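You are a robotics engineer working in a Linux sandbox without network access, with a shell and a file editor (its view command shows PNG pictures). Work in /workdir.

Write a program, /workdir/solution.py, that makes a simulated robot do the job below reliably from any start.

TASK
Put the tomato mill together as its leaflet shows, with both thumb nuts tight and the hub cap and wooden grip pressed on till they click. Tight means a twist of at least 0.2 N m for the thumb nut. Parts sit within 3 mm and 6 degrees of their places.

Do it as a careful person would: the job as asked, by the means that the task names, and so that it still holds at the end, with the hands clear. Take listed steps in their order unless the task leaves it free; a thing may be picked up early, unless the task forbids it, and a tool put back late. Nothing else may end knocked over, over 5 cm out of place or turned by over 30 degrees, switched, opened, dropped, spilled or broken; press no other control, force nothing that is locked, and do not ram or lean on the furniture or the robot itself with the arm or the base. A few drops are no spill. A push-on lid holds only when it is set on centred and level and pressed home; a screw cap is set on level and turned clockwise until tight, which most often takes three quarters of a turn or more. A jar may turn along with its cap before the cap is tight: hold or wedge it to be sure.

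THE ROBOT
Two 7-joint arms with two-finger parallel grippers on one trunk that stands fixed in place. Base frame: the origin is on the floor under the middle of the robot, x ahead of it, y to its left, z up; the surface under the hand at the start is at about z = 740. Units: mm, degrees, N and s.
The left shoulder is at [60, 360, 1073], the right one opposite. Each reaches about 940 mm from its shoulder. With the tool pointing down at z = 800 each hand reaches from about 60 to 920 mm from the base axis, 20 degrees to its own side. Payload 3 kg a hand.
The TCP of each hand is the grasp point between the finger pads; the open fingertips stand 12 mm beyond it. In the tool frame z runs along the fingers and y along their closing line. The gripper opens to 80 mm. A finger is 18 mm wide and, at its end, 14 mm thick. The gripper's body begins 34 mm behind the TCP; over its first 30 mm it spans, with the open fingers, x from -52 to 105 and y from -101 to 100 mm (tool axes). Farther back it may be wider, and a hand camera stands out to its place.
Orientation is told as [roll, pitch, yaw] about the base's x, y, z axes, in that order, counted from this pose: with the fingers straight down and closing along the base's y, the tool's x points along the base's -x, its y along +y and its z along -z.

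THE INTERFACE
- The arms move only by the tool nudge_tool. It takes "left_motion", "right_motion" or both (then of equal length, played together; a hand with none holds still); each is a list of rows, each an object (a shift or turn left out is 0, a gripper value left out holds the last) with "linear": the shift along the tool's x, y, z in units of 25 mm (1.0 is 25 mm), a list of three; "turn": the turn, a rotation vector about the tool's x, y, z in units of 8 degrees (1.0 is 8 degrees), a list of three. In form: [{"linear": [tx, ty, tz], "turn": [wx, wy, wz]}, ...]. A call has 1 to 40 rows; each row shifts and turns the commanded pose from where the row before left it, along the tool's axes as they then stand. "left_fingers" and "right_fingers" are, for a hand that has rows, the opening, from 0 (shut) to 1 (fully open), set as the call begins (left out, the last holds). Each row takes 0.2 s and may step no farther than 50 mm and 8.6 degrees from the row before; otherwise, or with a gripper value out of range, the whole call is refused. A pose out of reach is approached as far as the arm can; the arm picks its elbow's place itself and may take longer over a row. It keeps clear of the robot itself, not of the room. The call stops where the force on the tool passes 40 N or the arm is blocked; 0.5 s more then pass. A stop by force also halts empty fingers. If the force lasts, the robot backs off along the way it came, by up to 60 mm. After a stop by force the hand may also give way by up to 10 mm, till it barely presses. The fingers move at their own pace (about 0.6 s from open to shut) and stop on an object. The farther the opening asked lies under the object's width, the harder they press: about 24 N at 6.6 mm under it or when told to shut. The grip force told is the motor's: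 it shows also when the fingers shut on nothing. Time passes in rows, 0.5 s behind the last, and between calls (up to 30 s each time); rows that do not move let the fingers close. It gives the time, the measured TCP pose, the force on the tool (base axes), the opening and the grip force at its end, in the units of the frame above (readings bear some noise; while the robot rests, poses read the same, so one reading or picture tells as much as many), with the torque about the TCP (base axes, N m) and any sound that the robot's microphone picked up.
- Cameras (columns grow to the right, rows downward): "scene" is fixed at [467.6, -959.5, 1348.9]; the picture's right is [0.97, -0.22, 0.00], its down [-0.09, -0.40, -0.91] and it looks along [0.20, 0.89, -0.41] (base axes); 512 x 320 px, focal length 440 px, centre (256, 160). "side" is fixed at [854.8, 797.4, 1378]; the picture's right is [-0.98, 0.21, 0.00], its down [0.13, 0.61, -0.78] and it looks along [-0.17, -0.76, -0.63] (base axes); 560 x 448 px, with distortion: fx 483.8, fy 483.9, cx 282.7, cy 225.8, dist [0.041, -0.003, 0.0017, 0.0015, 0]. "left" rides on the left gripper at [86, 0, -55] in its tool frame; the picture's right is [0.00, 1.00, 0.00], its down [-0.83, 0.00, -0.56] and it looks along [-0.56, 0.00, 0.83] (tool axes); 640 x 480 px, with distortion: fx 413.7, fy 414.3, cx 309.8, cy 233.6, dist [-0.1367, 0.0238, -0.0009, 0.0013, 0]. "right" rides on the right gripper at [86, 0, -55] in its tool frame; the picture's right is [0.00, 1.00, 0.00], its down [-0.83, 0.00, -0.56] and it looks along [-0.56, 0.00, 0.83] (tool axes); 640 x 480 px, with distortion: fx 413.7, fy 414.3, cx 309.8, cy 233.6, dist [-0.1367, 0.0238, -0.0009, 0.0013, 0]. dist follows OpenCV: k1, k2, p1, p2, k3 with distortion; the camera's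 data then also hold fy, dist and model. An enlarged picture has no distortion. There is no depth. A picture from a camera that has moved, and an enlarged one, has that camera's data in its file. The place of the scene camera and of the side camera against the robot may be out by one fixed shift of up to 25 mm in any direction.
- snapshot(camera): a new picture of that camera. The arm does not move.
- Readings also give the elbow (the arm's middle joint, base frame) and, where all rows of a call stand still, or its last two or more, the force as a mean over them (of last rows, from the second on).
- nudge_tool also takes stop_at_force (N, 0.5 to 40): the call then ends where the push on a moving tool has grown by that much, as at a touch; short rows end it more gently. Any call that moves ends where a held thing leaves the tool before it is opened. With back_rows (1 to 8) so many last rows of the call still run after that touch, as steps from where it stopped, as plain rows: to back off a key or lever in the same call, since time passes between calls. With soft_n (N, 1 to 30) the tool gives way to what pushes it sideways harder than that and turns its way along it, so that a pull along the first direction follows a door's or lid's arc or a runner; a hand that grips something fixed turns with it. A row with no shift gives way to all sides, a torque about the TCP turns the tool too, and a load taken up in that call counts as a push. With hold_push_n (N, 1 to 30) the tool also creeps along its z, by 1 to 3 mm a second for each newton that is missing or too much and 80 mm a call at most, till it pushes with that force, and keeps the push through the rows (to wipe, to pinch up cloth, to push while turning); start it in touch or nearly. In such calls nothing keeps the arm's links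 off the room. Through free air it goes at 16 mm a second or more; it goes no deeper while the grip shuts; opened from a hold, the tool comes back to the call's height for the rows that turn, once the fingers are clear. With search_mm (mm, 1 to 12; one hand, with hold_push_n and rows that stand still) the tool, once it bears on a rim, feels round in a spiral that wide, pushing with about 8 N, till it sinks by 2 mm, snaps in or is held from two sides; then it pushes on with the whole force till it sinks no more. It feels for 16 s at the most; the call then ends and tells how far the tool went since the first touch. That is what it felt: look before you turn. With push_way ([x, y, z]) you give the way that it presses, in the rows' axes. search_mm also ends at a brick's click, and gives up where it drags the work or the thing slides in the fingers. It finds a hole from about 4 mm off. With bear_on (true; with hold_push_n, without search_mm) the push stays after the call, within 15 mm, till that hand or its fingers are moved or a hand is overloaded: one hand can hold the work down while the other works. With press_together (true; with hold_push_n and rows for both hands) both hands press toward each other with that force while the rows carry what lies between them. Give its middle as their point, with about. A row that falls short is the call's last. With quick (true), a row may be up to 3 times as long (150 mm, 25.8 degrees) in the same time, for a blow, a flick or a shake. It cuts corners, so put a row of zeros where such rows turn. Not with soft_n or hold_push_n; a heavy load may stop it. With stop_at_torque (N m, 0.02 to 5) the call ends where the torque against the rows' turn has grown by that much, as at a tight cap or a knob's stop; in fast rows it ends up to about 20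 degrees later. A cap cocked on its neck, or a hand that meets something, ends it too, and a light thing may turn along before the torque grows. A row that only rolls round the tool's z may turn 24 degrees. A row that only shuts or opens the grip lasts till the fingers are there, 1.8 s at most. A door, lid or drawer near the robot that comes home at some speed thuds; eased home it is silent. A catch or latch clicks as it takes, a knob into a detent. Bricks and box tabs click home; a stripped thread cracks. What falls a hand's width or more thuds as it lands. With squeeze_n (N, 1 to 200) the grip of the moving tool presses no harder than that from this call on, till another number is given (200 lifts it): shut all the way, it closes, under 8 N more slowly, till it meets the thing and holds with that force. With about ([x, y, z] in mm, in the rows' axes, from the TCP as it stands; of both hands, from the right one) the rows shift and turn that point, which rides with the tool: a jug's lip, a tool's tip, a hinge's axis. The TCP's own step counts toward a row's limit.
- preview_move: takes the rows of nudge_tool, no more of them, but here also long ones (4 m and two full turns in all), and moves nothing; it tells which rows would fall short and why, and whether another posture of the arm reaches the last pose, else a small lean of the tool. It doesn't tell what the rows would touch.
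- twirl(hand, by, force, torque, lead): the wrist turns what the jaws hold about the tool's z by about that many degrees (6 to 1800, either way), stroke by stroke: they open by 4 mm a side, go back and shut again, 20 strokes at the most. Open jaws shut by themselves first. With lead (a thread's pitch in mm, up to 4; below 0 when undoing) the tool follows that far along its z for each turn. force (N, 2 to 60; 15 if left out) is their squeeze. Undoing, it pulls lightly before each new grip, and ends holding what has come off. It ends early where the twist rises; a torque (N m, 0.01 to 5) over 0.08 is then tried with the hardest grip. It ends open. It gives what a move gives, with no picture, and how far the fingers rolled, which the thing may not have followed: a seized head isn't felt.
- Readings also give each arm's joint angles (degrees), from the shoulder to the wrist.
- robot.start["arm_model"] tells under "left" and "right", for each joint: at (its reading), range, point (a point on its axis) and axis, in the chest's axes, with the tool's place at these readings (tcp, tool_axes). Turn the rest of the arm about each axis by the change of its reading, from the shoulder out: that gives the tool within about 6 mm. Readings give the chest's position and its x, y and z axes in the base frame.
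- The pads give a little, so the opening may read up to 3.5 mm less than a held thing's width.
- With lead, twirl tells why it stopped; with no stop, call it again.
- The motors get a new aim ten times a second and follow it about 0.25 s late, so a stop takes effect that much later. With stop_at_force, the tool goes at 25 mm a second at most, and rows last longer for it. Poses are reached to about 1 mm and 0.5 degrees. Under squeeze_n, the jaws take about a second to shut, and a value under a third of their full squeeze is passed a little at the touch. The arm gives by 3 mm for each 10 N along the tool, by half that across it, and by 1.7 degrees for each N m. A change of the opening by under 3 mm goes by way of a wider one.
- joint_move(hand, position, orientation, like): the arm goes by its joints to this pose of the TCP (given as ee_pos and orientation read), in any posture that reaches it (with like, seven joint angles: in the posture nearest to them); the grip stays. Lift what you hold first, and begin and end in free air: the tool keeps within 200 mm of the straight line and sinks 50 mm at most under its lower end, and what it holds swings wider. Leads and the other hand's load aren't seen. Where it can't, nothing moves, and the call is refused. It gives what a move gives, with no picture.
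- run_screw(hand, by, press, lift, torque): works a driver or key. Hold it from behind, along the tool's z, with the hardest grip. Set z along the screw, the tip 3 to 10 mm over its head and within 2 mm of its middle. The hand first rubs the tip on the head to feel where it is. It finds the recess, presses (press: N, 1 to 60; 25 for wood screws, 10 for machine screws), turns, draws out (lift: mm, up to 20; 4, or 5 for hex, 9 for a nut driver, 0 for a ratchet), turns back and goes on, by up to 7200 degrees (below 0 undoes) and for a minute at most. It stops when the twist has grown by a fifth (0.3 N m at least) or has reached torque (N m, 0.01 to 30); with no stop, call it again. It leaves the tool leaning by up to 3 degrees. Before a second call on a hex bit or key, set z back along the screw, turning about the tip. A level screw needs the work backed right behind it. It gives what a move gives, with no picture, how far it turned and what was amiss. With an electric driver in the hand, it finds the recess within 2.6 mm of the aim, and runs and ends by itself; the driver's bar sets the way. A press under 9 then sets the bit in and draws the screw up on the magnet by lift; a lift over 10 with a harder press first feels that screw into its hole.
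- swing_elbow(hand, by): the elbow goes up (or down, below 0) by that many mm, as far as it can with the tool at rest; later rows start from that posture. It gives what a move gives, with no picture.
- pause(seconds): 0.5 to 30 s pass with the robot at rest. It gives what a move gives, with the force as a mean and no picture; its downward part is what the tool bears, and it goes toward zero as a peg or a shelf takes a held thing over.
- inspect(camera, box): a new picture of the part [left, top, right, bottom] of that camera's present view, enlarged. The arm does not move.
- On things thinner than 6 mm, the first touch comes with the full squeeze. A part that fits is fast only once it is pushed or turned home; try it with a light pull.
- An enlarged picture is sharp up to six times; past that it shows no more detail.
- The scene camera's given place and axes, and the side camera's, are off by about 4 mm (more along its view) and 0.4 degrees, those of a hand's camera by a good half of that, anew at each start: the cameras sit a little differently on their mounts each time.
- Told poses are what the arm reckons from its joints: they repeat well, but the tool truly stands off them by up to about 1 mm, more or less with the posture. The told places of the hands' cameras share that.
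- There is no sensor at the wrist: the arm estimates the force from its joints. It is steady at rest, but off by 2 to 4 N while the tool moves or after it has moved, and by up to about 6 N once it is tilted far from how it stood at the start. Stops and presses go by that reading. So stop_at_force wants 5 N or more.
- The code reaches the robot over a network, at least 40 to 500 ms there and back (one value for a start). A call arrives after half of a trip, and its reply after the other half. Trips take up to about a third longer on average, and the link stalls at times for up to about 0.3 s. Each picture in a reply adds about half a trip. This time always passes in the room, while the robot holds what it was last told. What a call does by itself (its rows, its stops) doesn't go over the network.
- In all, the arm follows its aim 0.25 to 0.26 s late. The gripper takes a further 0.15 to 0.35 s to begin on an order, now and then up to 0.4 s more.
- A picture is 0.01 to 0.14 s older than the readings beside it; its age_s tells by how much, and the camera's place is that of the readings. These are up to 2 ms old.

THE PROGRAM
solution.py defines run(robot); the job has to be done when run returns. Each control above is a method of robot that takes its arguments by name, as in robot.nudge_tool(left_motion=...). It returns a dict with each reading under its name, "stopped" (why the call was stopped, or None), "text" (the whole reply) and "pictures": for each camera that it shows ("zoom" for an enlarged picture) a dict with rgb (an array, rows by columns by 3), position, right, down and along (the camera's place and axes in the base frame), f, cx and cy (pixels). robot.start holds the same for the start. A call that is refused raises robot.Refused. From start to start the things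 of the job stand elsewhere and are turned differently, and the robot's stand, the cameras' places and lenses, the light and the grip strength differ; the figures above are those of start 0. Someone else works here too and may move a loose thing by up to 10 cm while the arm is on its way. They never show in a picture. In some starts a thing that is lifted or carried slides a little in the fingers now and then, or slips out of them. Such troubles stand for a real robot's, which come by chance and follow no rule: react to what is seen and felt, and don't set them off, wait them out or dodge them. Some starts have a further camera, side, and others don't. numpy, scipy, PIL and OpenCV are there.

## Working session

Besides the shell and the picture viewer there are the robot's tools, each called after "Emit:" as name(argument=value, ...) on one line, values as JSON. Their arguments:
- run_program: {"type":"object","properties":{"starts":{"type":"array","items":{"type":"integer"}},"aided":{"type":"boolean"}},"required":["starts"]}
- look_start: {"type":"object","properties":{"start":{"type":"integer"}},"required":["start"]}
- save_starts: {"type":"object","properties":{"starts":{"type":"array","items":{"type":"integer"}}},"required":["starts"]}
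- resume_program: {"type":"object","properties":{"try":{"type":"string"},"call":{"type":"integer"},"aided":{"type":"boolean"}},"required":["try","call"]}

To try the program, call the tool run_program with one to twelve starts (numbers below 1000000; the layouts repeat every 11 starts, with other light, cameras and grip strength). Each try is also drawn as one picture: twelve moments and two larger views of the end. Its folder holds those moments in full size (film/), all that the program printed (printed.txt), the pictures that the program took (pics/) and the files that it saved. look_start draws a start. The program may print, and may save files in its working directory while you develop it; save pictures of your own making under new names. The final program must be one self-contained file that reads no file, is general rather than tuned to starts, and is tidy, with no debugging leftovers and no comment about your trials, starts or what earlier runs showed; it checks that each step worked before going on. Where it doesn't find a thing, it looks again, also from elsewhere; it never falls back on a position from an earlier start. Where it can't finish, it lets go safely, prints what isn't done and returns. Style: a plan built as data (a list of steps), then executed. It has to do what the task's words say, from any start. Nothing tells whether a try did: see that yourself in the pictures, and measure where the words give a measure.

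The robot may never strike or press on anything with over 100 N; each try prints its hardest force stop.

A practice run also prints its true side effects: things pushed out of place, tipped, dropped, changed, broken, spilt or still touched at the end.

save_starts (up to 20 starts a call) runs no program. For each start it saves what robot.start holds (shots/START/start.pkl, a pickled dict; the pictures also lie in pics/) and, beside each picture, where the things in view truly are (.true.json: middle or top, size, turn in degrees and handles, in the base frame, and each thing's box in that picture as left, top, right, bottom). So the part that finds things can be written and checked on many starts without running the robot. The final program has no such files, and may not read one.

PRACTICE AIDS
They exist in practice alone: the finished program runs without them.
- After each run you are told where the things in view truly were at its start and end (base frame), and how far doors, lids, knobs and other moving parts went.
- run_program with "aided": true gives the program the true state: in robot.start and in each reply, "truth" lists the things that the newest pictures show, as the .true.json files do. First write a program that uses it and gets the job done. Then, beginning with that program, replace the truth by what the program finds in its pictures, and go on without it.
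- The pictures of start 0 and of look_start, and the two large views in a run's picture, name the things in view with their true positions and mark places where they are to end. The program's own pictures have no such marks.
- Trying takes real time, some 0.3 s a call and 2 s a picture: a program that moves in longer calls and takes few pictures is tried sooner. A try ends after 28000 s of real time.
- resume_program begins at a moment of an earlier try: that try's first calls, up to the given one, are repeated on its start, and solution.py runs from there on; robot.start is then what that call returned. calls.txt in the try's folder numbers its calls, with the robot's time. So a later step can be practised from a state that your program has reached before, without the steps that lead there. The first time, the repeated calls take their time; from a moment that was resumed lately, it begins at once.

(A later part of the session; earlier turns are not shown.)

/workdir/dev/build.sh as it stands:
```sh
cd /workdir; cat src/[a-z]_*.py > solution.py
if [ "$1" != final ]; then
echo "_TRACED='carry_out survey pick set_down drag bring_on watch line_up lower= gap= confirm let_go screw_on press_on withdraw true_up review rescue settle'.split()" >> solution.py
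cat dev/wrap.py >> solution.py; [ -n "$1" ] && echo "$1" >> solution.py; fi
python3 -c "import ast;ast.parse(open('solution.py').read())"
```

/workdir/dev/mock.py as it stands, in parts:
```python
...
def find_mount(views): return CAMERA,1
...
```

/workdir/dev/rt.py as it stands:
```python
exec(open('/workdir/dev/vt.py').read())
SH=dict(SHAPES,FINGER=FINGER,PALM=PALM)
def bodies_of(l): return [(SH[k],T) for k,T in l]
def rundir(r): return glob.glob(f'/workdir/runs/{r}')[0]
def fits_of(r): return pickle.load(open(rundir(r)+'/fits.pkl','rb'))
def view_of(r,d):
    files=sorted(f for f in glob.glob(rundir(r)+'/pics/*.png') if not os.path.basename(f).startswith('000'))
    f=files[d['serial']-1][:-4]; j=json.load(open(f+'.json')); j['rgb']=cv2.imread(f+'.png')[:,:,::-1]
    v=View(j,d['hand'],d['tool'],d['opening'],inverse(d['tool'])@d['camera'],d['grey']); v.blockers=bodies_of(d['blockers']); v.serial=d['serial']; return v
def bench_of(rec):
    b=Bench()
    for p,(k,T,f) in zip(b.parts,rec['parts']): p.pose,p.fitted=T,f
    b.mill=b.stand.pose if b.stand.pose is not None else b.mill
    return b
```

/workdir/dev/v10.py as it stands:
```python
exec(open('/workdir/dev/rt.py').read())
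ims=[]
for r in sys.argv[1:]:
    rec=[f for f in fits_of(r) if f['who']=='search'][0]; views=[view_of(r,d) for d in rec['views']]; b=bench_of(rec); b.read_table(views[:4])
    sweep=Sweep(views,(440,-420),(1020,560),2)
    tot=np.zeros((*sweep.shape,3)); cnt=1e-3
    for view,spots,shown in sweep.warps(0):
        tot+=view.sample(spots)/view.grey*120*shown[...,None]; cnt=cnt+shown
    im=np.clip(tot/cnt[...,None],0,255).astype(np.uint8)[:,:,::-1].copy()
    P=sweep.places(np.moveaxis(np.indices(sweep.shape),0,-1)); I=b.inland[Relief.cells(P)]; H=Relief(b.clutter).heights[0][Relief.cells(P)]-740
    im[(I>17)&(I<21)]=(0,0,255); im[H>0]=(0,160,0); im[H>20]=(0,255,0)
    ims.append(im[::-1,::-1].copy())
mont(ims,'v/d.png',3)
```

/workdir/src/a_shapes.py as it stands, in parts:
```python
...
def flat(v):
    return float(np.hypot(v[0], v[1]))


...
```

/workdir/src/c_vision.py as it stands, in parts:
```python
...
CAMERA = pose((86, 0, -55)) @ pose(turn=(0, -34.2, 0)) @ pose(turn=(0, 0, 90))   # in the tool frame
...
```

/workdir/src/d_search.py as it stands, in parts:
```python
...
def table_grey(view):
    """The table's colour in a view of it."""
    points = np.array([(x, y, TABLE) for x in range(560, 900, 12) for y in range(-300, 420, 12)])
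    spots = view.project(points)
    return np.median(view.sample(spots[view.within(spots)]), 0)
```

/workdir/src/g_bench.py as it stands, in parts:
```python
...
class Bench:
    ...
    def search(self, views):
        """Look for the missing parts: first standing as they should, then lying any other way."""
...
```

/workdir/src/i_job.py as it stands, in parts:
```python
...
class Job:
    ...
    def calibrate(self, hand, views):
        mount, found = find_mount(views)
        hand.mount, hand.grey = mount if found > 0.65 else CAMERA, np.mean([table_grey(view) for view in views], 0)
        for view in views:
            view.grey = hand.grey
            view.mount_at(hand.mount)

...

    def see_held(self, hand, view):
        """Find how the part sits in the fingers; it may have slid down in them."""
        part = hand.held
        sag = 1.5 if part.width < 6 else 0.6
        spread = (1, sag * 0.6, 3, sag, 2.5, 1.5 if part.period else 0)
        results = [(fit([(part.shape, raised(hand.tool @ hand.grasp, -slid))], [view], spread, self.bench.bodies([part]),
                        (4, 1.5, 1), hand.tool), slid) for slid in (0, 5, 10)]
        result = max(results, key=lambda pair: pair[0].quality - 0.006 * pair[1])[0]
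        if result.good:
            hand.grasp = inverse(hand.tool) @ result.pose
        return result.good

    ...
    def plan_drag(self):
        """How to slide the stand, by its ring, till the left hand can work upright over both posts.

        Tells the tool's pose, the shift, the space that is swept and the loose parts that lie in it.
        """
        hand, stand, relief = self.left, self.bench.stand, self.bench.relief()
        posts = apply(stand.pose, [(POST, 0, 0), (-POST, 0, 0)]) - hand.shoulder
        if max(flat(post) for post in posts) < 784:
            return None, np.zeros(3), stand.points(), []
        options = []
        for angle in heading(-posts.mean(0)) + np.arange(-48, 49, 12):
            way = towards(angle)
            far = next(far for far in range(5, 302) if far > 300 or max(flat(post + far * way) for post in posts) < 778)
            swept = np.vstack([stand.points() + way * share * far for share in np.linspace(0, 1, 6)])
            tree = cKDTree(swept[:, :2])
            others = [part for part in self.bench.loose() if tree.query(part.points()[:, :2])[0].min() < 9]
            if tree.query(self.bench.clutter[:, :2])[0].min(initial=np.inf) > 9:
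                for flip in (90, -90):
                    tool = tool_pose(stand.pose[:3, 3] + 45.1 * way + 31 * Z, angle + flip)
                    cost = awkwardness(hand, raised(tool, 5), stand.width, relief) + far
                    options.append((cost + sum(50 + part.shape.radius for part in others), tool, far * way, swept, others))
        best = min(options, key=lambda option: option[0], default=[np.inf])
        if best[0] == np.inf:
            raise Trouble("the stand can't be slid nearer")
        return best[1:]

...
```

View /workdir/v/d.png

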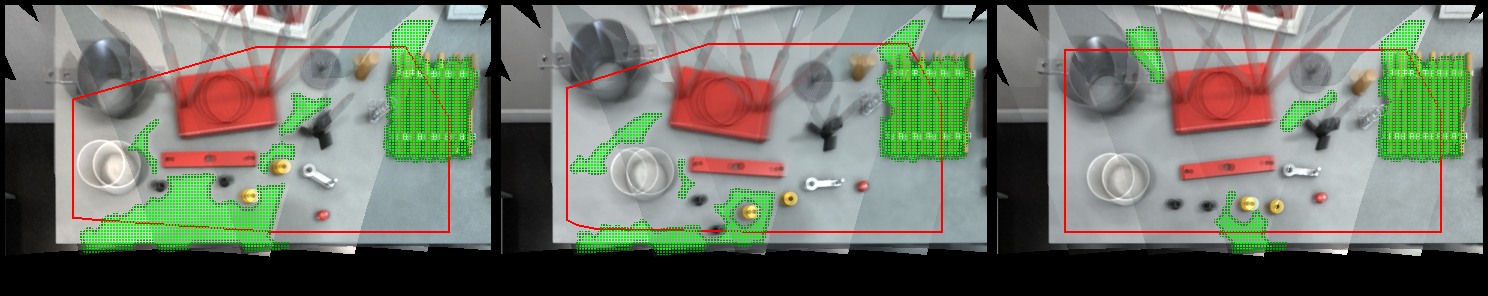

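```bash
cd /workdir; export OMP_NUM_THREADS=1 OPENBLAS_NUM_THREADS=1; python3 - <<'E'
p='src/i_job.py'; s=open(p).read()
s=s.replace('''        mount, found = find_mount(views)
        hand.mount, hand.grey = mount if found > 0.65 else CAMERA, np.mean([table_grey(view) for view in views], 0)
''','''        hand.grey = np.mean([table_grey(view) for view in views], 0)
        mount, found = find_mount(views)
        hand.mount = mount if found > 0.65 else CAMERA
''')
s=s.replace("max(flat(post + far * way) for post in posts) < 778","max(flat(post + far * way) for post in posts) < 774")
open(p,'w').write(s)
E
sed -i 's/b=bench_of(rec); b.read_table/b=bench_of(rec); G=[np.mean([table_grey(v) for v in p],0) for p in (views[:2],views[2:])]; [setattr(v,"grey",G[i\/\/2]) for i,v in enumerate(views[:4])]; b.read_table/' dev/v10.py; python3 dev/v10.py 017_start1 017_start4 017_start7; cut -c1-200 runs/017_start4/log.txt | sed -n '176,$p' | grep -E 'carry_out|TROUBLE|STOP|< |line_up  |confirm  |preview|HEARD' | sed 's/stopped in row.*//' | grep -v 'e0.[0-3]' | head -70
```

```text
 200.7 #106    fit89 line_up  bowl ['l28', 'r29'] e0.57 c0.80 s0.76 d (0.7,-1.8,-0.7) (0.1,-0.3,-0.1) mid (788.3,125.8,843.9) y82.7 t1.2 TRUE (787,127,843) y-97.0 t1 z(817,869)
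 200.7 #106    < gap (2.2,1.5)
 206.2 #109    . l 3 {'stop_at_force': 6} (729.6,120.1,865.5) (24.0,1.0,-84.6) F (-0.1,-0.7,-2.1) w 3.0 STOP 
 206.2 #109    < lower (1.4)
 206.2 #111    fit97 line_up  bowl ['l30', 'r31'] e0.58 c0.81 s0.76 d (0.7,-1.6,-0.7) (0.0,-0.3,-0.3) mid (787.7,126.1,844.0) y82.7 t0.4 TRUE (787,127,843) y-97.0 t1 z(817,869)
 206.2 #111    < gap (1.5,0.5)
 211.1 #115   fit102 confirm  bowl ['l32', 'r33'] e0.55 c0.85 s0.88 d (-0.7,1.2,1.0) (0.2,-0.1,0.4) mid (786.8,127.5,844.0) y83.1 t0.2 TRUE (787,127,843) y-97.0 t0 z(818,868)
 211.1 #115   fit103 confirm  bowl ['l32', 'r33'] e0.46 c0.86 s0.89 d (0.6,-0.5,-2.8) (0.1,0.1,-0.3) mid (788.2,125.8,845.2) y82.4 t0.1 TRUE (787,127,843) y-97.0 t0 z(818,868)
 211.1 #115    < gap (1.3,1.9)
 217.5 #116 > carry_out sieve
 259.1 #134    . r 9 {'stop_at_force': 6} (641.2,-269.5,814.2) (-0.2,0.0,-6.1) F (0.2,-0.8,3.4) w 13.7 STOP 
 293.1 #154    . r 9 {'stop_at_force': 6} (731.5,-27.9,759.4) (-0.1,38.1,-165.2) F (0.3,1.4,1.0) w 10.9 STOP 
 334.4 #175    fit145 line_up  sieve ['l43', 'r44'] e0.60 c0.91 s0.67 d (0.1,-0.0,-0.2) (-0.1,0.1,-0.0) mid (786.4,128.7,864.4) y-81.9 t0.4 TRUE (786,128,863) y-162.0 t0 z(852,874)
 334.4 #175    < gap (33.2,1.9)
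 342.3 #178    . l 14 {'stop_at_force': 6} (788.2,127.4,841.5) (0.3,-0.2,-52.7) F (1.4,-1.2,1.4) w 10.9 STOP 
 342.3 #178    < lower (1.5)
 342.3 #180    fit154 line_up  sieve ['l45', 'r46'] e0.82 c0.97 s0.50 d (0.1,-0.2,-0.2) (-0.0,0.0,-0.0) mid (788.1,127.4,832.9) y-82.7 t0.2 TRUE (788,127,832) y-162.0 t0 z(821,842)
 342.3 #180    < gap (1.3,0.6)
 347.1 #184   fit160 confirm  sieve ['l47', 'r48'] e0.68 c0.96 s0.92 d (-0.3,1.4,-0.5) (0.3,-0.2,0.0) mid (787.3,128.3,831.3) y-82.8 t0.4 TRUE (788,127,831) y-162.0 t0 z(821,842)
 347.1 #184   fit161 confirm  sieve ['l47', 'r48'] e0.54 c0.95 s0.90 d (-0.3,1.4,-3.4) (-0.9,-0.3,-0.0) mid (787.3,128.6,833.4) y-82.8 t1.0 TRUE (788,127,831) y-162.0 t0 z(821,842)
 347.1 #184    < gap (-0.2,1.4)
 351.7 #185 > carry_out spindle
 381.4 #200    . r 10 {'stop_at_force': 6} (731.0,-38.2,814.3) (0.0,-0.1,54.1) F (0.7,-2.2,2.3) w 13.7 STOP 
 418.3 #221    fit190 line_up  spindle ['l55', 'r56'] e0.56 c0.93 s0.74 d (0.3,-0.0,-0.3) (-0.0,-0.1,0.2) mid (785.0,125.2,916.3) y22.8 t0.3 TRUE (785,132,917) y-96.0 t1 z(865,969)
 418.3 #221    < gap (40.3,1.9)
 426.7 #224    < lower (-1.6)
 426.7 #226    fit199 line_up  spindle ['l57', 'r58'] e0.58 c0.94 s0.73 d (0.2,-0.1,-0.3) (-0.0,0.0,0.0) mid (786.2,123.7,874.6) y22.6 t0.4 TRUE (786,131,876) y-96.0 t1 z(823,928)
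 426.7 #226    < gap (-1.5,0.7)
 431.4 #230   fit205 confirm  spindle ['l59', 'r60'] e0.57 c0.93 s0.80 d (0.3,-0.9,-0.8) (0.1,0.1,1.5) mid (786.3,122.8,875.5) y24.0 t0.1 TRUE (786,130,875) y-96.0 t0 z(824,926)
 431.4 #230    < gap (-0.7,1.9)
 436.5 #231 > carry_out sleeve
 462.9 #248    fit225 line_up  sleeve ['l64', 'r65'] e0.70 c0.96 s0.78 d (-0.2,0.8,0.2) (-0.3,-0.1,0.0) mid (776.9,49.8,939.9) y-82.5 t0.6 TRUE (776,50,940) y-153.0 t1 z(928,951)
 462.9 #248    < gap (61.0,0.3)
 473.2 #251    . l 28 {'stop_at_force': 6} (777.3,48.6,892.9) (0.2,1.7,-52.5) F (0.8,1.1,2.1) w 18.1 STOP 
 478.8 #253    < lower (0.3)
 478.8 #255    fit233 line_up  sleeve ['l66', 'r67'] e0.63 c0.98 s0.68 d (-1.1,1.6,0.9) (-0.0,0.1,0.0) mid (776.8,49.5,880.0) y-82.5 t0.2 TRUE (776,49,879) y-154.0 t2 z(868,890)
 478.8 #255    < gap (1.0,0.2)
 483.4 #259   fit238 confirm  sleeve ['l68', 'r69'] e0.75 c0.93 s0.68 d (0.5,0.3,-0.4) (0.5,0.8,-0.0) mid (777.5,49.6,878.6) y-82.6 t0.9 TRUE (776,49,879) y-155.0 t0 z(868,890)
 483.4 #259   fit239 confirm  sleeve ['l68', 'r69'] e0.52 c0.93 s0.69 d (0.2,0.8,-3.5) (-0.1,-0.2,0.0) mid (777.0,50.2,880.5) y-82.6 t0.2 TRUE (776,49,879) y-155.0 t0 z(868,890)
 483.4 #259   fit240 confirm  sleeve ['l68', 'r69'] e0.44 c0.81 s0.69 d (0.8,-0.0,-1.4) (-0.3,-0.0,-0.0) mid (777.6,49.4,887.6) y-82.6 t0.3 TRUE (776,49,879) y-155.0 t0 z(868,890)
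 483.4 #259   fit242 confirm  sleeve ['l68', 'r69'] e0.42 c0.36 s0.73 d (0.7,0.1,2.2) (-0.2,0.6,0.0) mid (777.7,49.5,901.2) y-82.6 t0.7 TRUE (776,49,879) y-155.0 t0 z(868,890)
 483.4 #259    < gap (-0.3,0.6)
 489.3 #260 > carry_out sleeve
 489.3 #260   TROUBLE neither hand can get at the sleeve
 509.9 #270   TROUBLE neither hand can get at the sleeve
```

View /workdir/v/d.png

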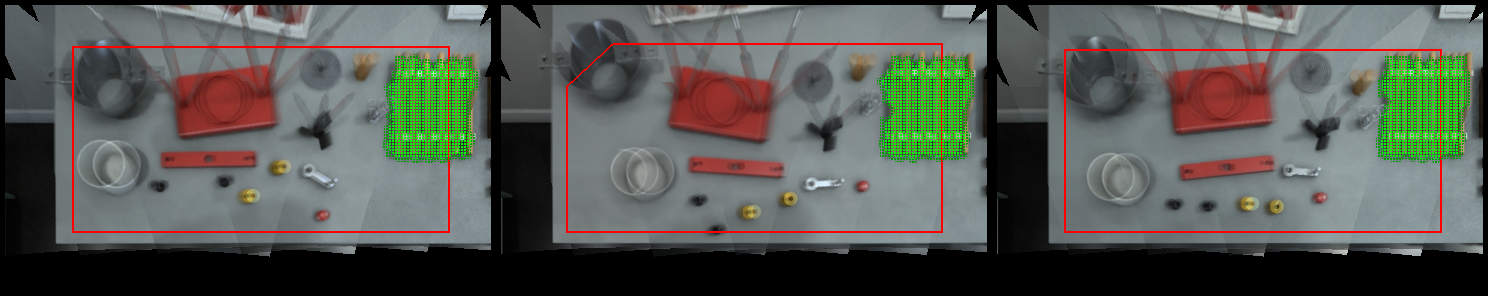

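```bash
cd /workdir; sh dev/build.sh "TRIES=3"
```

```text
(no output)
```

Emit:
run_program(starts=[1,2,3,4,5,6,7,8], aided=true)

```text
start 1: the program ran to its end; ended at 877 s after 491 calls; force stops 0; side effects: none; picture: runs/018_start1/film.png
truly, at the start (base frame, mm): mill stand middle [819.0, 120.0, 828.0], turned -83.0 degrees; catch cup middle [683.0, 332.0, 766.0], turned -67.0 degrees; mill bowl middle [839.0, 340.0, 765.0], turned -89.0 degrees; sieve disc middle [891.0, -71.0, 750.0], turned -90.0 degrees; paddle spindle middle [764.0, -62.0, 791.0], turned -78.0 degrees; steel spring middle [795.0, -175.0, 760.0], turned -118.0 degrees; bridge bar middle [709.0, 152.0, 746.0], turned -89.0 degrees; spacer sleeve middle [656.0, 250.0, 751.0], turned -107.0 degrees; spacer sleeve middle [666.0, 122.0, 751.0], turned -105.0 degrees; crank arm middle [674.0, -63.0, 754.0], turned -121.0 degrees; thumb nut middle [637.0, 75.0, 747.0], turned -11.0 degrees; thumb nut middle [693.0, 15.0, 747.0], turned -19.0 degrees; hub cap middle [600.0, -73.0, 747.0], turned -52.0 degrees; wooden grip middle [881.0, -151.0, 758.0], turned -123.0 degrees; drying rod middle [810.0, -222.0, 758.0], turned -90.0 degrees; drying rod middle [810.0, -249.0, 758.0], turned -90.0 degrees
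truly, at the end (base frame, mm): mill stand middle [763.0, 128.0, 828.0], turned -84.0 degrees; catch cup middle [763.0, 128.0, 784.0], turned -76.0 degrees; mill bowl middle [764.0, 128.0, 843.0], turned -84.0 degrees; sieve disc middle [764.0, 127.0, 831.0], turned -97.0 degrees; paddle spindle middle [767.0, 128.0, 875.0], turned 157.0 degrees; steel spring middle [763.0, 128.0, 868.0], turned -128.0 degrees; bridge bar middle [763.0, 128.0, 896.0], turned -84.0 degrees; spacer sleeve middle [772.0, 51.0, 879.0], turned -101.0 degrees; spacer sleeve middle [754.0, 206.0, 879.0], turned -143.0 degrees; crank arm middle [674.0, -63.0, 754.0], turned -121.0 degrees; thumb nut middle [945.0, 54.0, 747.0], turned 167.0 degrees; thumb nut middle [693.0, 15.0, 747.0], turned -19.0 degrees; hub cap middle [600.0, -73.0, 747.0], turned -52.0 degrees; wooden grip middle [881.0, -151.0, 758.0], turned -123.0 degrees; notched rail middle [650.0, -530.0, 751.0], turned -90.0 degrees
bowl: the bowl can't be seen where last found
spindle: the right hand didn't get where it was sent (out of reach)
spindle: the spindle can't be seen where last found
nut: the right hand didn't get where it was sent (out of reach)
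nut: the right hand didn't get where it was sent (out of reach)
nut: the right hand didn't get where it was sent (out of reach)
Not done: nut, nut, crank, cap, grip
sim time 877, calls 491, cpu 84

start 2: the program ran to its end; ended at 1237 s after 486 calls; force stops 0; side effects: none; picture: runs/018_start2/film.png
truly, at the start (base frame, mm): mill stand middle [812.0, 108.0, 828.0], turned -92.0 degrees; catch cup middle [707.0, 293.0, 766.0], turned -86.0 degrees; mill bowl middle [848.0, 329.0, 765.0], turned -82.0 degrees; sieve disc middle [890.0, -61.0, 750.0], turned -65.0 degrees; paddle spindle middle [778.0, -58.0, 791.0], turned -77.0 degrees; steel spring middle [813.0, -141.0, 760.0], turned -94.0 degrees; bridge bar middle [684.0, 114.0, 746.0], turned -90.0 degrees; spacer sleeve middle [582.0, 158.0, 751.0], turned -112.0 degrees; spacer sleeve middle [638.0, 131.0, 751.0], turned -107.0 degrees; crank arm middle [695.0, -45.0, 754.0], turned -109.0 degrees; thumb nut middle [627.0, 81.0, 747.0], turned -5.0 degrees; thumb nut middle [599.0, 16.0, 747.0], turned -23.0 degrees; hub cap middle [686.0, -118.0, 747.0], turned -97.0 degrees; wooden grip middle [872.0, -173.0, 758.0], turned -89.0 degrees; drying rod middle [810.0, -249.0, 758.0], turned -90.0 degrees; drying rod middle [810.0, -222.0, 758.0], turned -90.0 degrees
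truly, at the end (base frame, mm): mill stand middle [767.0, 113.0, 828.0], turned -90.0 degrees; catch cup middle [767.0, 112.0, 784.0], turned -87.0 degrees; mill bowl middle [767.0, 112.0, 843.0], turned -90.0 degrees; sieve disc middle [768.0, 111.0, 831.0], turned -124.0 degrees; paddle spindle middle [765.0, 115.0, 875.0], turned -88.0 degrees; steel spring middle [768.0, 111.0, 868.0], turned -150.0 degrees; bridge bar middle [767.0, 113.0, 896.0], turned -90.0 degrees; spacer sleeve middle [767.0, 34.0, 879.0], turned -112.0 degrees; spacer sleeve middle [766.0, 191.0, 879.0], turned -137.0 degrees; crank arm middle [661.0, 279.0, 754.0], turned -113.0 degrees; thumb nut middle [760.0, 313.0, 747.0], turned -98.0 degrees; thumb nut middle [767.0, 35.0, 909.0], turned -46.0 degrees; hub cap middle [686.0, -118.0, 747.0], turned -97.0 degrees; wooden grip middle [683.0, 11.0, 758.0], turned -69.0 degrees; notched rail middle [650.0, -530.0, 751.0], turned -90.0 degrees
nut: the left hand didn't get where it was sent (stopped in row 2 (left hand): the arm was blocked (arm near the other arm); the commanded pose is now the measured one)
nut: the left hand didn't get where it was sent (out of reach)
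nut: the left hand didn't get where it was sent (out of reach)
Not done: nut, crank, cap, grip
sim time 1237, calls 486, cpu 110

start 3: the program ran to its end; ended at 1017 s after 566 calls; force stops 0; side effects: none; picture: runs/018_start3/film.png
truly, at the start (base frame, mm): mill stand middle [802.0, 122.0, 828.0], turned -88.0 degrees; catch cup middle [660.0, 292.0, 766.0], turned -74.0 degrees; mill bowl middle [885.0, 350.0, 765.0], turned -92.0 degrees; sieve disc middle [876.0, -67.0, 750.0], turned -79.0 degrees; paddle spindle middle [763.0, -89.0, 791.0], turned -90.0 degrees; steel spring middle [744.0, -20.0, 760.0], turned -65.0 degrees; bridge bar middle [704.0, 102.0, 746.0], turned -91.0 degrees; spacer sleeve middle [662.0, 179.0, 751.0], turned -93.0 degrees; spacer sleeve middle [760.0, 253.0, 751.0], turned -70.0 degrees; crank arm middle [652.0, -83.0, 754.0], turned -86.0 degrees; thumb nut middle [648.0, 94.0, 747.0], turned -14.0 degrees; thumb nut middle [653.0, 33.0, 747.0], turned 5.0 degrees; hub cap middle [740.0, -164.0, 747.0], turned -63.0 degrees; wooden grip middle [894.0, -177.0, 758.0], turned -66.0 degrees; drying rod middle [810.0, -303.0, 758.0], turned -90.0 degrees; drying rod middle [810.0, -276.0, 758.0], turned -90.0 degrees
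truly, at the end (base frame, mm): mill stand middle [763.0, 122.0, 828.0], turned -81.0 degrees; catch cup middle [763.0, 122.0, 784.0], turned -65.0 degrees; mill bowl middle [763.0, 122.0, 843.0], turned -81.0 degrees; sieve disc middle [762.0, 122.0, 831.0], turned -68.0 degrees; paddle spindle middle [759.0, 125.0, 875.0], turned -81.0 degrees; steel spring middle [762.0, 122.0, 868.0], turned -144.0 degrees; bridge bar middle [762.0, 123.0, 896.0], turned -81.0 degrees; spacer sleeve middle [750.0, 199.0, 879.0], turned -99.0 degrees; spacer sleeve middle [775.0, 45.0, 879.0], turned -7.0 degrees; crank arm middle [652.0, -83.0, 754.0], turned -86.0 degrees; thumb nut middle [648.0, 94.0, 747.0], turned -14.0 degrees; thumb nut middle [631.0, 231.0, 747.0], turned -85.0 degrees; hub cap middle [740.0, -164.0, 747.0], turned -63.0 degrees; wooden grip middle [894.0, -177.0, 758.0], turned -66.0 degrees; notched rail middle [650.0, -530.0, 751.0], turned -90.0 degrees
stand: the cup can't be seen where last found
stand: the bowl slipped out of the fingers
bowl: the right hand didn't get where it was sent (out of reach)
bridge: the bridge slipped out of the fingers
bridge: the left hand didn't get where it was sent (stopped in row 3 (left hand): the held thing left the tool; the commanded pose is now the measured one)
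nut: the mill can't be seen where last found
nut: the stand can't be found
nut: the stand can't be found
Not done: nut, nut, crank, cap, grip
sim time 1017, calls 566, cpu 186

start 4: the program ran to its end; ended at 926 s after 468 calls; force stops 0; side effects: none; picture: runs/018_start4/film.png
truly, at the start (base frame, mm): mill stand middle [814.0, 118.0, 828.0], turned -99.0 degrees; catch cup middle [671.0, 270.0, 766.0], turned -94.0 degrees; mill bowl middle [871.0, 346.0, 765.0], turned -85.0 degrees; sieve disc middle [867.0, -64.0, 750.0], turned -86.0 degrees; paddle spindle middle [763.0, -85.0, 791.0], turned -97.0 degrees; steel spring middle [811.0, -169.0, 760.0], turned -75.0 degrees; bridge bar middle [694.0, 91.0, 746.0], turned -94.0 degrees; spacer sleeve middle [571.0, 131.0, 751.0], turned -90.0 degrees; spacer sleeve middle [629.0, 166.0, 751.0], turned -69.0 degrees; crank arm middle [662.0, -79.0, 754.0], turned -88.0 degrees; thumb nut middle [606.0, 67.0, 747.0], turned 23.0 degrees; thumb nut middle [632.0, -13.0, 747.0], turned -6.0 degrees; hub cap middle [657.0, -160.0, 747.0], turned -59.0 degrees; wooden grip middle [880.0, -153.0, 758.0], turned -72.0 degrees; drying rod middle [810.0, -222.0, 758.0], turned -90.0 degrees; drying rod middle [810.0, -249.0, 758.0], turned -90.0 degrees
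truly, at the end (base frame, mm): mill stand middle [789.0, 124.0, 828.0], turned -96.0 degrees; catch cup middle [789.0, 125.0, 784.0], turned -100.0 degrees; mill bowl middle [789.0, 125.0, 843.0], turned -96.0 degrees; sieve disc middle [789.0, 126.0, 831.0], turned -153.0 degrees; paddle spindle middle [788.0, 130.0, 875.0], turned -99.0 degrees; steel spring middle [790.0, 126.0, 868.0], turned -154.0 degrees; bridge bar middle [595.0, -135.0, 746.0], turned -95.0 degrees; spacer sleeve middle [797.0, 202.0, 879.0], turned -81.0 degrees; spacer sleeve middle [781.0, 47.0, 879.0], turned -71.0 degrees; crank arm middle [662.0, -79.0, 754.0], turned -88.0 degrees; thumb nut middle [606.0, 67.0, 747.0], turned 23.0 degrees; thumb nut middle [632.0, -13.0, 747.0], turned -6.0 degrees; hub cap middle [657.0, -160.0, 747.0], turned -59.0 degrees; wooden grip middle [880.0, -153.0, 758.0], turned -72.0 degrees; notched rail middle [650.0, -530.0, 751.0], turned -90.0 degrees
stand: the bridge can't be seen where last found
cup: the cup slipped out of the fingers
cup: the left hand didn't get where it was sent (stopped in row 1 (left hand): the held thing left the tool; the commanded pose is now the measured one)
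bowl: the bowl doesn't go home
spring: the mill can't be seen where last found
spring: the left hand didn't get where it was sent (out of reach)
spring: the mill can't be seen where last found
Not done: spring, bridge, nut, nut, crank, cap, grip
sim time 926, calls 468, cpu 66

start 5: the program ran to its end; ended at 841 s after 421 calls; force stops 0; side effects: none; picture: runs/018_start5/film.png
truly, at the start (base frame, mm): mill stand middle [801.0, 99.0, 828.0], turned -93.0 degrees; catch cup middle [693.0, 340.0, 766.0], turned -108.0 degrees; mill bowl middle [877.0, 344.0, 765.0], turned -95.0 degrees; sieve disc middle [893.0, -89.0, 750.0], turned -79.0 degrees; paddle spindle middle [776.0, -67.0, 791.0], turned -90.0 degrees; steel spring middle [689.0, -164.0, 760.0], turned -99.0 degrees; bridge bar middle [698.0, 87.0, 746.0], turned -87.0 degrees; spacer sleeve middle [686.0, 207.0, 751.0], turned -97.0 degrees; spacer sleeve middle [625.0, 214.0, 751.0], turned -114.0 degrees; crank arm middle [597.0, -31.0, 754.0], turned -94.0 degrees; thumb nut middle [628.0, 71.0, 747.0], turned -8.0 degrees; thumb nut middle [593.0, 132.0, 747.0], turned -34.0 degrees; hub cap middle [608.0, -132.0, 747.0], turned -90.0 degrees; wooden grip middle [786.0, -136.0, 758.0], turned -117.0 degrees; drying rod middle [810.0, -249.0, 758.0], turned -90.0 degrees; drying rod middle [810.0, -222.0, 758.0], turned -90.0 degrees
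truly, at the end (base frame, mm): mill stand middle [768.0, 105.0, 828.0], turned -90.0 degrees; catch cup middle [768.0, 105.0, 784.0], turned -109.0 degrees; mill bowl middle [767.0, 106.0, 843.0], turned -90.0 degrees; sieve disc middle [767.0, 105.0, 831.0], turned -67.0 degrees; paddle spindle middle [766.0, 109.0, 875.0], turned -91.0 degrees; steel spring middle [768.0, 104.0, 868.0], turned -101.0 degrees; bridge bar middle [640.0, 264.0, 746.0], turned -90.0 degrees; spacer sleeve middle [767.0, 183.0, 879.0], turned -97.0 degrees; spacer sleeve middle [768.0, 27.0, 879.0], turned -115.0 degrees; crank arm middle [597.0, -31.0, 754.0], turned -94.0 degrees; thumb nut middle [628.0, 71.0, 747.0], turned -8.0 degrees; thumb nut middle [593.0, 132.0, 747.0], turned -34.0 degrees; hub cap middle [608.0, -132.0, 747.0], turned -90.0 degrees; wooden grip middle [786.0, -136.0, 758.0], turned -117.0 degrees; notched rail middle [650.0, -530.0, 751.0], turned -90.0 degrees
bowl: the bowl can't be seen where last found
sieve: the sieve slipped out of the fingers
bridge: the mill can't be seen where last found
bridge: the bridge slipped out of the fingers
bridge: the left hand didn't get where it was sent (stopped in row 2 (left hand): the held thing left the tool; the commanded pose is now the measured one)
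Not done: bridge, nut, nut, crank, cap, grip
sim time 841, calls 421, cpu 106

start 6: the program ran to its end; ended at 683 s after 327 calls; force stops 0; side effects: none; picture: runs/018_start6/film.png
truly, at the start (base frame, mm): mill stand middle [824.0, 111.0, 828.0], turned -100.0 degrees; catch cup middle [668.0, 322.0, 766.0], turned -65.0 degrees; mill bowl middle [843.0, 345.0, 765.0], turned -86.0 degrees; sieve disc middle [872.0, -63.0, 750.0], turned -96.0 degrees; paddle spindle middle [767.0, -56.0, 791.0], turned -79.0 degrees; steel spring middle [801.0, -148.0, 760.0], turned -88.0 degrees; bridge bar middle [701.0, 97.0, 746.0], turned -88.0 degrees; spacer sleeve middle [631.0, 227.0, 751.0], turned -74.0 degrees; spacer sleeve middle [619.0, 172.0, 751.0], turned -74.0 degrees; crank arm middle [658.0, -82.0, 754.0], turned -75.0 degrees; thumb nut middle [595.0, 99.0, 747.0], turned 5.0 degrees; thumb nut middle [603.0, 26.0, 747.0], turned 7.0 degrees; hub cap middle [707.0, -181.0, 747.0], turned -100.0 degrees; wooden grip middle [869.0, -162.0, 758.0], turned -107.0 degrees; drying rod middle [810.0, -222.0, 758.0], turned -90.0 degrees; drying rod middle [810.0, -249.0, 758.0], turned -90.0 degrees
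truly, at the end (base frame, mm): mill stand middle [785.0, 124.0, 828.0], turned -97.0 degrees; catch cup middle [785.0, 124.0, 784.0], turned -72.0 degrees; mill bowl middle [785.0, 123.0, 843.0], turned -97.0 degrees; sieve disc middle [786.0, 123.0, 831.0], turned 178.0 degrees; paddle spindle middle [785.0, 126.0, 875.0], turned -96.0 degrees; steel spring middle [695.0, -35.0, 751.0], turned -81.0 degrees; bridge bar middle [591.0, -119.0, 746.0], turned -89.0 degrees; spacer sleeve middle [795.0, 202.0, 879.0], turned -81.0 degrees; spacer sleeve middle [775.0, 46.0, 879.0], turned -82.0 degrees; crank arm middle [658.0, -82.0, 754.0], turned -75.0 degrees; thumb nut middle [595.0, 99.0, 747.0], turned 5.0 degrees; thumb nut middle [603.0, 26.0, 747.0], turned 7.0 degrees; hub cap middle [707.0, -181.0, 747.0], turned -100.0 degrees; wooden grip middle [869.0, -162.0, 758.0], turned -107.0 degrees; notched rail middle [650.0, -530.0, 751.0], turned -90.0 degrees
stand: the spring can't be seen where last found
spring: the spring slipped out of the fingers
spring: the spring can't be seen where last found
spring: the fingers closed to 0.0 mm on the spring
Not done: spring, bridge, nut, nut, crank, cap, grip
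sim time 683, calls 327, cpu 87

start 7: the program ran to its end; ended at 874 s after 408 calls; force stops 0; side effects: none; picture: runs/018_start7/film.png
truly, at the start (base frame, mm): mill stand middle [826.0, 114.0, 828.0], turned -84.0 degrees; catch cup middle [662.0, 305.0, 766.0], turned -108.0 degrees; mill bowl middle [846.0, 342.0, 765.0], turned -97.0 degrees; sieve disc middle [884.0, -65.0, 750.0], turned -84.0 degrees; paddle spindle middle [764.0, -82.0, 791.0], turned -106.0 degrees; steel spring middle [783.0, -172.0, 760.0], turned -76.0 degrees; bridge bar middle [693.0, 101.0, 746.0], turned -84.0 degrees; spacer sleeve middle [621.0, 206.0, 751.0], turned -126.0 degrees; spacer sleeve middle [617.0, 140.0, 751.0], turned -59.0 degrees; crank arm middle [685.0, -42.0, 754.0], turned -95.0 degrees; thumb nut middle [622.0, 63.0, 747.0], turned 7.0 degrees; thumb nut middle [616.0, 7.0, 747.0], turned -4.0 degrees; hub cap middle [634.0, -83.0, 747.0], turned -55.0 degrees; wooden grip middle [851.0, -160.0, 758.0], turned -73.0 degrees; drying rod middle [810.0, -303.0, 758.0], turned -90.0 degrees; drying rod middle [810.0, -330.0, 758.0], turned -90.0 degrees
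truly, at the end (base frame, mm): mill stand middle [761.0, 122.0, 828.0], turned -84.0 degrees; catch cup middle [761.0, 122.0, 784.0], turned -117.0 degrees; mill bowl middle [761.0, 122.0, 843.0], turned -84.0 degrees; sieve disc middle [762.0, 122.0, 831.0], turned -87.0 degrees; paddle spindle middle [759.0, 124.0, 875.0], turned -76.0 degrees; steel spring middle [762.0, 121.0, 868.0], turned -75.0 degrees; bridge bar middle [761.0, 122.0, 896.0], turned -84.0 degrees; spacer sleeve middle [753.0, 199.0, 879.0], turned -119.0 degrees; spacer sleeve middle [769.0, 44.0, 879.0], turned -68.0 degrees; crank arm middle [685.0, -42.0, 754.0], turned -95.0 degrees; thumb nut middle [739.0, 132.0, 831.0], turned -99.0 degrees; thumb nut middle [769.0, 44.0, 909.0], turned 29.0 degrees; hub cap middle [634.0, -83.0, 747.0], turned -55.0 degrees; wooden grip middle [851.0, -160.0, 758.0], turned -73.0 degrees; notched rail middle [650.0, -530.0, 751.0], turned -90.0 degrees
nut: the mill can't be seen where last found
nut: the left hand didn't get where it was sent (out of reach)
nut: the left hand didn't get where it was sent (out of reach)
Traceback (most recent call last):
  File "solution.py", line 1788, in run
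    try: _run(robot)
         ~~~~^^^^^^^
  File "solution.py", line 1710, in run
    job.finish()
    ~~~~~~~~~~^^
  File "solution.py", line 1704, in finish
    self.park(hand)
    ~~~~~~~~~^^^^^^
  File "solution.py", line 1265, in park
    self.travel(hand, hand.home, 80)
    ~~~~~~~~~~~^^^^^^^^^^^^^^^^^^^^^
  File "solution.py", line 1260, in travel
    hand.move(poses[:1])
    ~~~~~~~~~^^^^^^^^^^^
  File "solution.py", line 739, in move
    raise Trouble(f"the {self.name} hand didn't get where it was sent ({stopped or 'out of reach'})")
<run_path>.Trouble: the left hand didn't get where it was sent (out of reach)

sim time 874, calls 408, cpu 79

start 8: the program ran to its end; ended at 728 s after 420 calls; force stops 1, the hardest at 51 N; side effects: ml bowl is still touched; picture: runs/018_start8/film.png
truly, at the start (base frame, mm): mill stand middle [820.0, 111.0, 828.0], turned -96.0 degrees; catch cup middle [710.0, 285.0, 766.0], turned -96.0 degrees; mill bowl middle [847.0, 330.0, 765.0], turned -97.0 degrees; sieve disc middle [886.0, -63.0, 750.0], turned -89.0 degrees; paddle spindle middle [785.0, -74.0, 791.0], turned -96.0 degrees; steel spring middle [690.0, -152.0, 760.0], turned -124.0 degrees; bridge bar middle [694.0, 130.0, 746.0], turned -93.0 degrees; spacer sleeve middle [627.0, 251.0, 751.0], turned -65.0 degrees; spacer sleeve middle [621.0, 212.0, 751.0], turned -98.0 degrees; crank arm middle [616.0, -50.0, 754.0], turned -106.0 degrees; thumb nut middle [600.0, 77.0, 747.0], turned 14.0 degrees; thumb nut middle [677.0, -33.0, 747.0], turned 29.0 degrees; hub cap middle [753.0, -171.0, 747.0], turned -68.0 degrees; wooden grip middle [859.0, -165.0, 758.0], turned -66.0 degrees; drying rod middle [810.0, -249.0,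 758.0], turned -90.0 degrees; drying rod middle [810.0, -276.0, 758.0], turned -90.0 degrees
truly, at the end (base frame, mm): mill stand middle [779.0, 125.0, 828.0], turned -94.0 degrees; catch cup middle [780.0, 125.0, 784.0], turned -105.0 degrees; mill bowl middle [784.0, 124.0, 846.0], turned -94.0 degrees; sieve disc middle [787.0, 123.0, 834.0], turned -99.0 degrees; paddle spindle middle [774.0, 127.0, 876.0], turned -94.0 degrees; steel spring middle [712.0, 178.0, 765.0], turned -116.0 degrees; bridge bar middle [693.0, -88.0, 746.0], turned -132.0 degrees; spacer sleeve middle [785.0, 203.0, 883.0], turned -64.0 degrees; spacer sleeve middle [773.0, 47.0, 883.0], turned -65.0 degrees; crank arm middle [616.0, -50.0, 754.0], turned -106.0 degrees; thumb nut middle [600.0, 77.0, 747.0], turned 14.0 degrees; thumb nut middle [677.0, -33.0, 747.0], turned 29.0 degrees; hub cap middle [753.0, -171.0, 747.0], turned -68.0 degrees; wooden grip middle [603.0, -199.0, 758.0], turned -67.0 degrees; mill leaflet middle [1075.0, 41.0, 873.0], turned -79.0 degrees; drying rod middle [810.0, -222.0, 758.0], turned -90.0 degrees
spring: the spring isn't seen sitting in its place
spring: row 1 steps farther than a row can; nothing moved
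spring: the left hand didn't get where it was sent (out of reach)
Traceback (most recent call last):
  File "solution.py", line 1788, in run
    try: _run(robot)
         ~~~~^^^^^^^
  File "solution.py", line 1710, in run
    job.finish()
    ~~~~~~~~~~^^
  File "solution.py", line 1704, in finish
    self.park(hand)
    ~~~~~~~~~^^^^^^
  File "solution.py", line 1265, in park
    self.travel(hand, hand.home, 80)
    ~~~~~~~~~~~^^^^^^^^^^^^^^^^^^^^^
  File "solution.py", line 1261, in travel
    hand.move(poses, 25 if hand.held else 45, **options)
    ~~~~~~~~~^^^^^^^^^^^^^^^^^^^^^^^^^^^^^^^^^^^^^^^^^^^
  File "solution.py", line 739, in move
    raise Trouble(f"the {self.name} hand didn't get where it was sent ({stopped or 'out of reach'})")
<run_path>.Trouble: the left hand didn't get where it was sent (stopped in row 2 (left hand): the force on the tool passed its limit at 51 N (the readings are from after the stop); the commanded pose is now the measured one)

sim time 728, calls 419, cpu 89
```

```bash
cd /workdir; cat > dev/tr.py <<'E'
import sys,re
# tr.py run N [pattern] [index list]: N compact lines before each trouble
r,n=sys.argv[1],int(sys.argv[2]); pat=sys.argv[3] if len(sys.argv)>3 else 'TROUBLE|REFUSED'; idx=[int(x) for x in sys.argv[4].split(',')] if len(sys.argv)>4 else None; after=int(sys.argv[5]) if len(sys.argv)>5 else 0
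def c(l):
    l=re.sub(r' +',' ',l.strip()); l=re.sub(r'^(\d+)\.\d #\d+',r'\1',l); l=re.sub(r'STOP stopped in row (\d+) \(\w+ hand\): the force on the tool changed.*',r'TOUCH\1',l); l=re.sub(r'; the commanded.*','',l); l=re.sub(r'stopped in row (\d+) \(\w+ hand\): ',r'r\1 ',l)
    l=re.sub(r"\{'\w+_fingers': ([\d.]+)\}",r'f\1',l); l=re.sub(r"\{'stop_at_force': ([\d.]+)\}",r's\1',l); l=l.replace("'",'').replace('-0.0','0').replace('0.0,','0,').replace(',0.0)',',0)')
    return l[:230]
L=[c(l) for l in open(f'/workdir/runs/{r}/log.txt')]
L=[l for i,l in enumerate(L) if not ('see_held' in l and i and 'see_held' in L[i-1] and 'A' not in sys.argv)]
last=-1;k=0
for i,l in enumerate(L):
    if re.search(pat,l):
        if idx is None or k in idx:
            a=max(last+1,i-n)
            if a>last+1: print('  ...')
            print('\n'.join(L[a:i+1+after])); last=i+after
        k+=1
E
python3 dev/tr.py 018_start1 5
```

```text
  ...
161 . l 3 (727.3,113.2,954.0) (0,0.9,-68.3) F (1.1,-0.6,-1.5) w 17.3
163 . l 7 f0.23 (776.1,321.9,955.7) (23.8,0.1,-73.7) F (-2.1,-1.3,-0.7) w 17.3
163 fit74 refit recheck bowl [l23] e0.62 c0.84 s0.94 d (-0.5,-2.7,0.4) (0,0,-0.1) mid (840,338.1,765.4) y-88.8 t0.0 TRUE (839,340,765) y-89.0 t0 z(740,790)
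165 . l 3 (776.7,322.2,830.6) (23.9,0.2,-73.6) F (0,-0.2,2.4) w 17.3
165 fit77 refit look_close bowl [l24] e0.37 c0.81 s0.90 d (1.1,-1.3,0.1) (0,0,-0.5) mid (841.6,339.5,765.1) y-89.2 t0.0 TRUE (839,340,765) y-89.0 t0 z(740,790)
165 TROUBLE the bowl cant be seen where last found
  ...
389 fit207 see_held spindle [l57] e0.63 c0.90 s0.72 d (-0.3,0.2,-1.1) (0.2,1.0,-0.6) mid (598.6,40.6,804.3) y-40.1 t1.2 TRUE (605,44,805) y-158.0 t0 z(754,856)
393 . l 13 (761.2,128.3,958.8) (-0.4,-1.0,-37.8) F (0.6,-1.8,0.3) w 13.4
394 . l 2 (761.5,129.8,940.8) (-0.3,-1.0,-37.6) F (-0.4,0.5,0.3) w 13.4
394 > watch spindle spindle
398 . r 11 f1.0 (617.6,0.4,1048.3) (0.7,-17.0,36.6) F (1.0,-0.2,0.5) w 79.4
398 TROUBLE the right hand didnt get where it was sent (out of reach)
  ...
434 fit224 refit recheck grip [l62] e0.70 c0.39 s0.44 d (-3.6,-1.7,0) (0,0,0) mid (882.2,-151.9,758.0) y0 t0.0 TRUE (881,-151,758) y-123.0 t0 z(740,776)
434 fit225 refit recheck nut [l62] e0.71 c0.69 s0.81 d (-2.2,-2.6,0) (0,0,0) mid (693.2,13.5,747.0) y0 t0.0 TRUE (693,15,747) y-19.0 t0 z(740,754)
434 fit227 refit recheck spring [l62] e0.47 c0.91 s0.50 d (-2.4,-2.5,0.1) (0,0,0) mid (796.3,-177.3,760.4) y0 t0.0 TRUE (795,-175,760) y-118.0 t0 z(740,781)
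436 . l 3 (742.3,310.8,859.0) (0,-0.2,-38.4) F (0.5,0.4,1.0) w 28.2
436 fit229 refit look_close spindle [l63] e0.16 c0.36 s0.76 d (-2.9,-3.0,0) (0,0,1.3) mid (735.9,310.4,791.0) y-82.0 t0.0 TRUE (790,355,791) y143.0 t0 z(740,842)
436 TROUBLE the spindle cant be seen where last found
  ...
746 fit467 see_held nut [l118] e0.76 c0.76 s0.81 d (0.2,0,0.6) (0.2,-0.6,0) mid (638.3,75.0,761.8) y0.1 t0.6 TRUE (638,75,761) y-11.0 t0 z(754,768)
750 . l 15 (773.5,50.9,944.1) (-0.2,0.1,-37.7) F (1.2,-1.0,0.3) w 26.2
751 . l 1 (774.1,51.0,942.5) (-0.2,0.1,-37.7) F (1.4,-1.0,0.3) w 26.2
751 > watch nut nut
754 . r 10 f1.0 (573.8,-65.1,1107.1) (0.6,-14.3,11.9) F (0.3,-0.2,0.2) w 79.7
754 TROUBLE the right hand didnt get where it was sent (out of reach)
  ...
802 fit483 see_held nut [l125] e0.82 c0.81 s0.82 d (0.1,-0.2,0.3) (-0.7,-0.9,0) mid (631.1,-8.9,761.3) y-52.9 t1.0 TRUE (630,-8,761) y-64.0 t0 z(754,768)
806 . l 14 (773.3,51.6,945.5) (-0.1,0.6,-37.9) F (0.2,0.7,0.1) w 26.2
807 . l 1 (773.3,51.9,943.7) (-0.1,0.7,-37.9) F (-0.1,1.3,0.1) w 26.2
807 > watch nut nut
810 . r 10 f1.0 (573.1,-67.3,1109.4) (0.6,-14.0,11.9) F (1.5,-0.3,0.2) w 79.7
810 TROUBLE the right hand didnt get where it was sent (out of reach)
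  ...
860 fit499 see_held nut [l132] e0.87 c0.81 s0.82 d (0.1,-0.2,0.6) (-0.7,-1.0,0) mid (630.6,-9.2,761.4) y-53.1 t1.2 TRUE (630,-8,761) y-56.0 t0 z(754,768)
864 . l 14 (774.2,51.0,944.6) (0,1.1,-38.1) F (2.6,1.2,2.0) w 25.6
864 . l 1 (774.3,50.6,943.3) (0,1.1,-38.1) F (3.2,1.1,1.0) w 25.6
864 > watch nut nut
868 . r 10 f1.0 (572.6,-68.2,1108.1) (0.9,-14.1,11.5) F (1.0,-0.2,1.2) w 79.7
868 TROUBLE the right hand didnt get where it was sent (out of reach)
```

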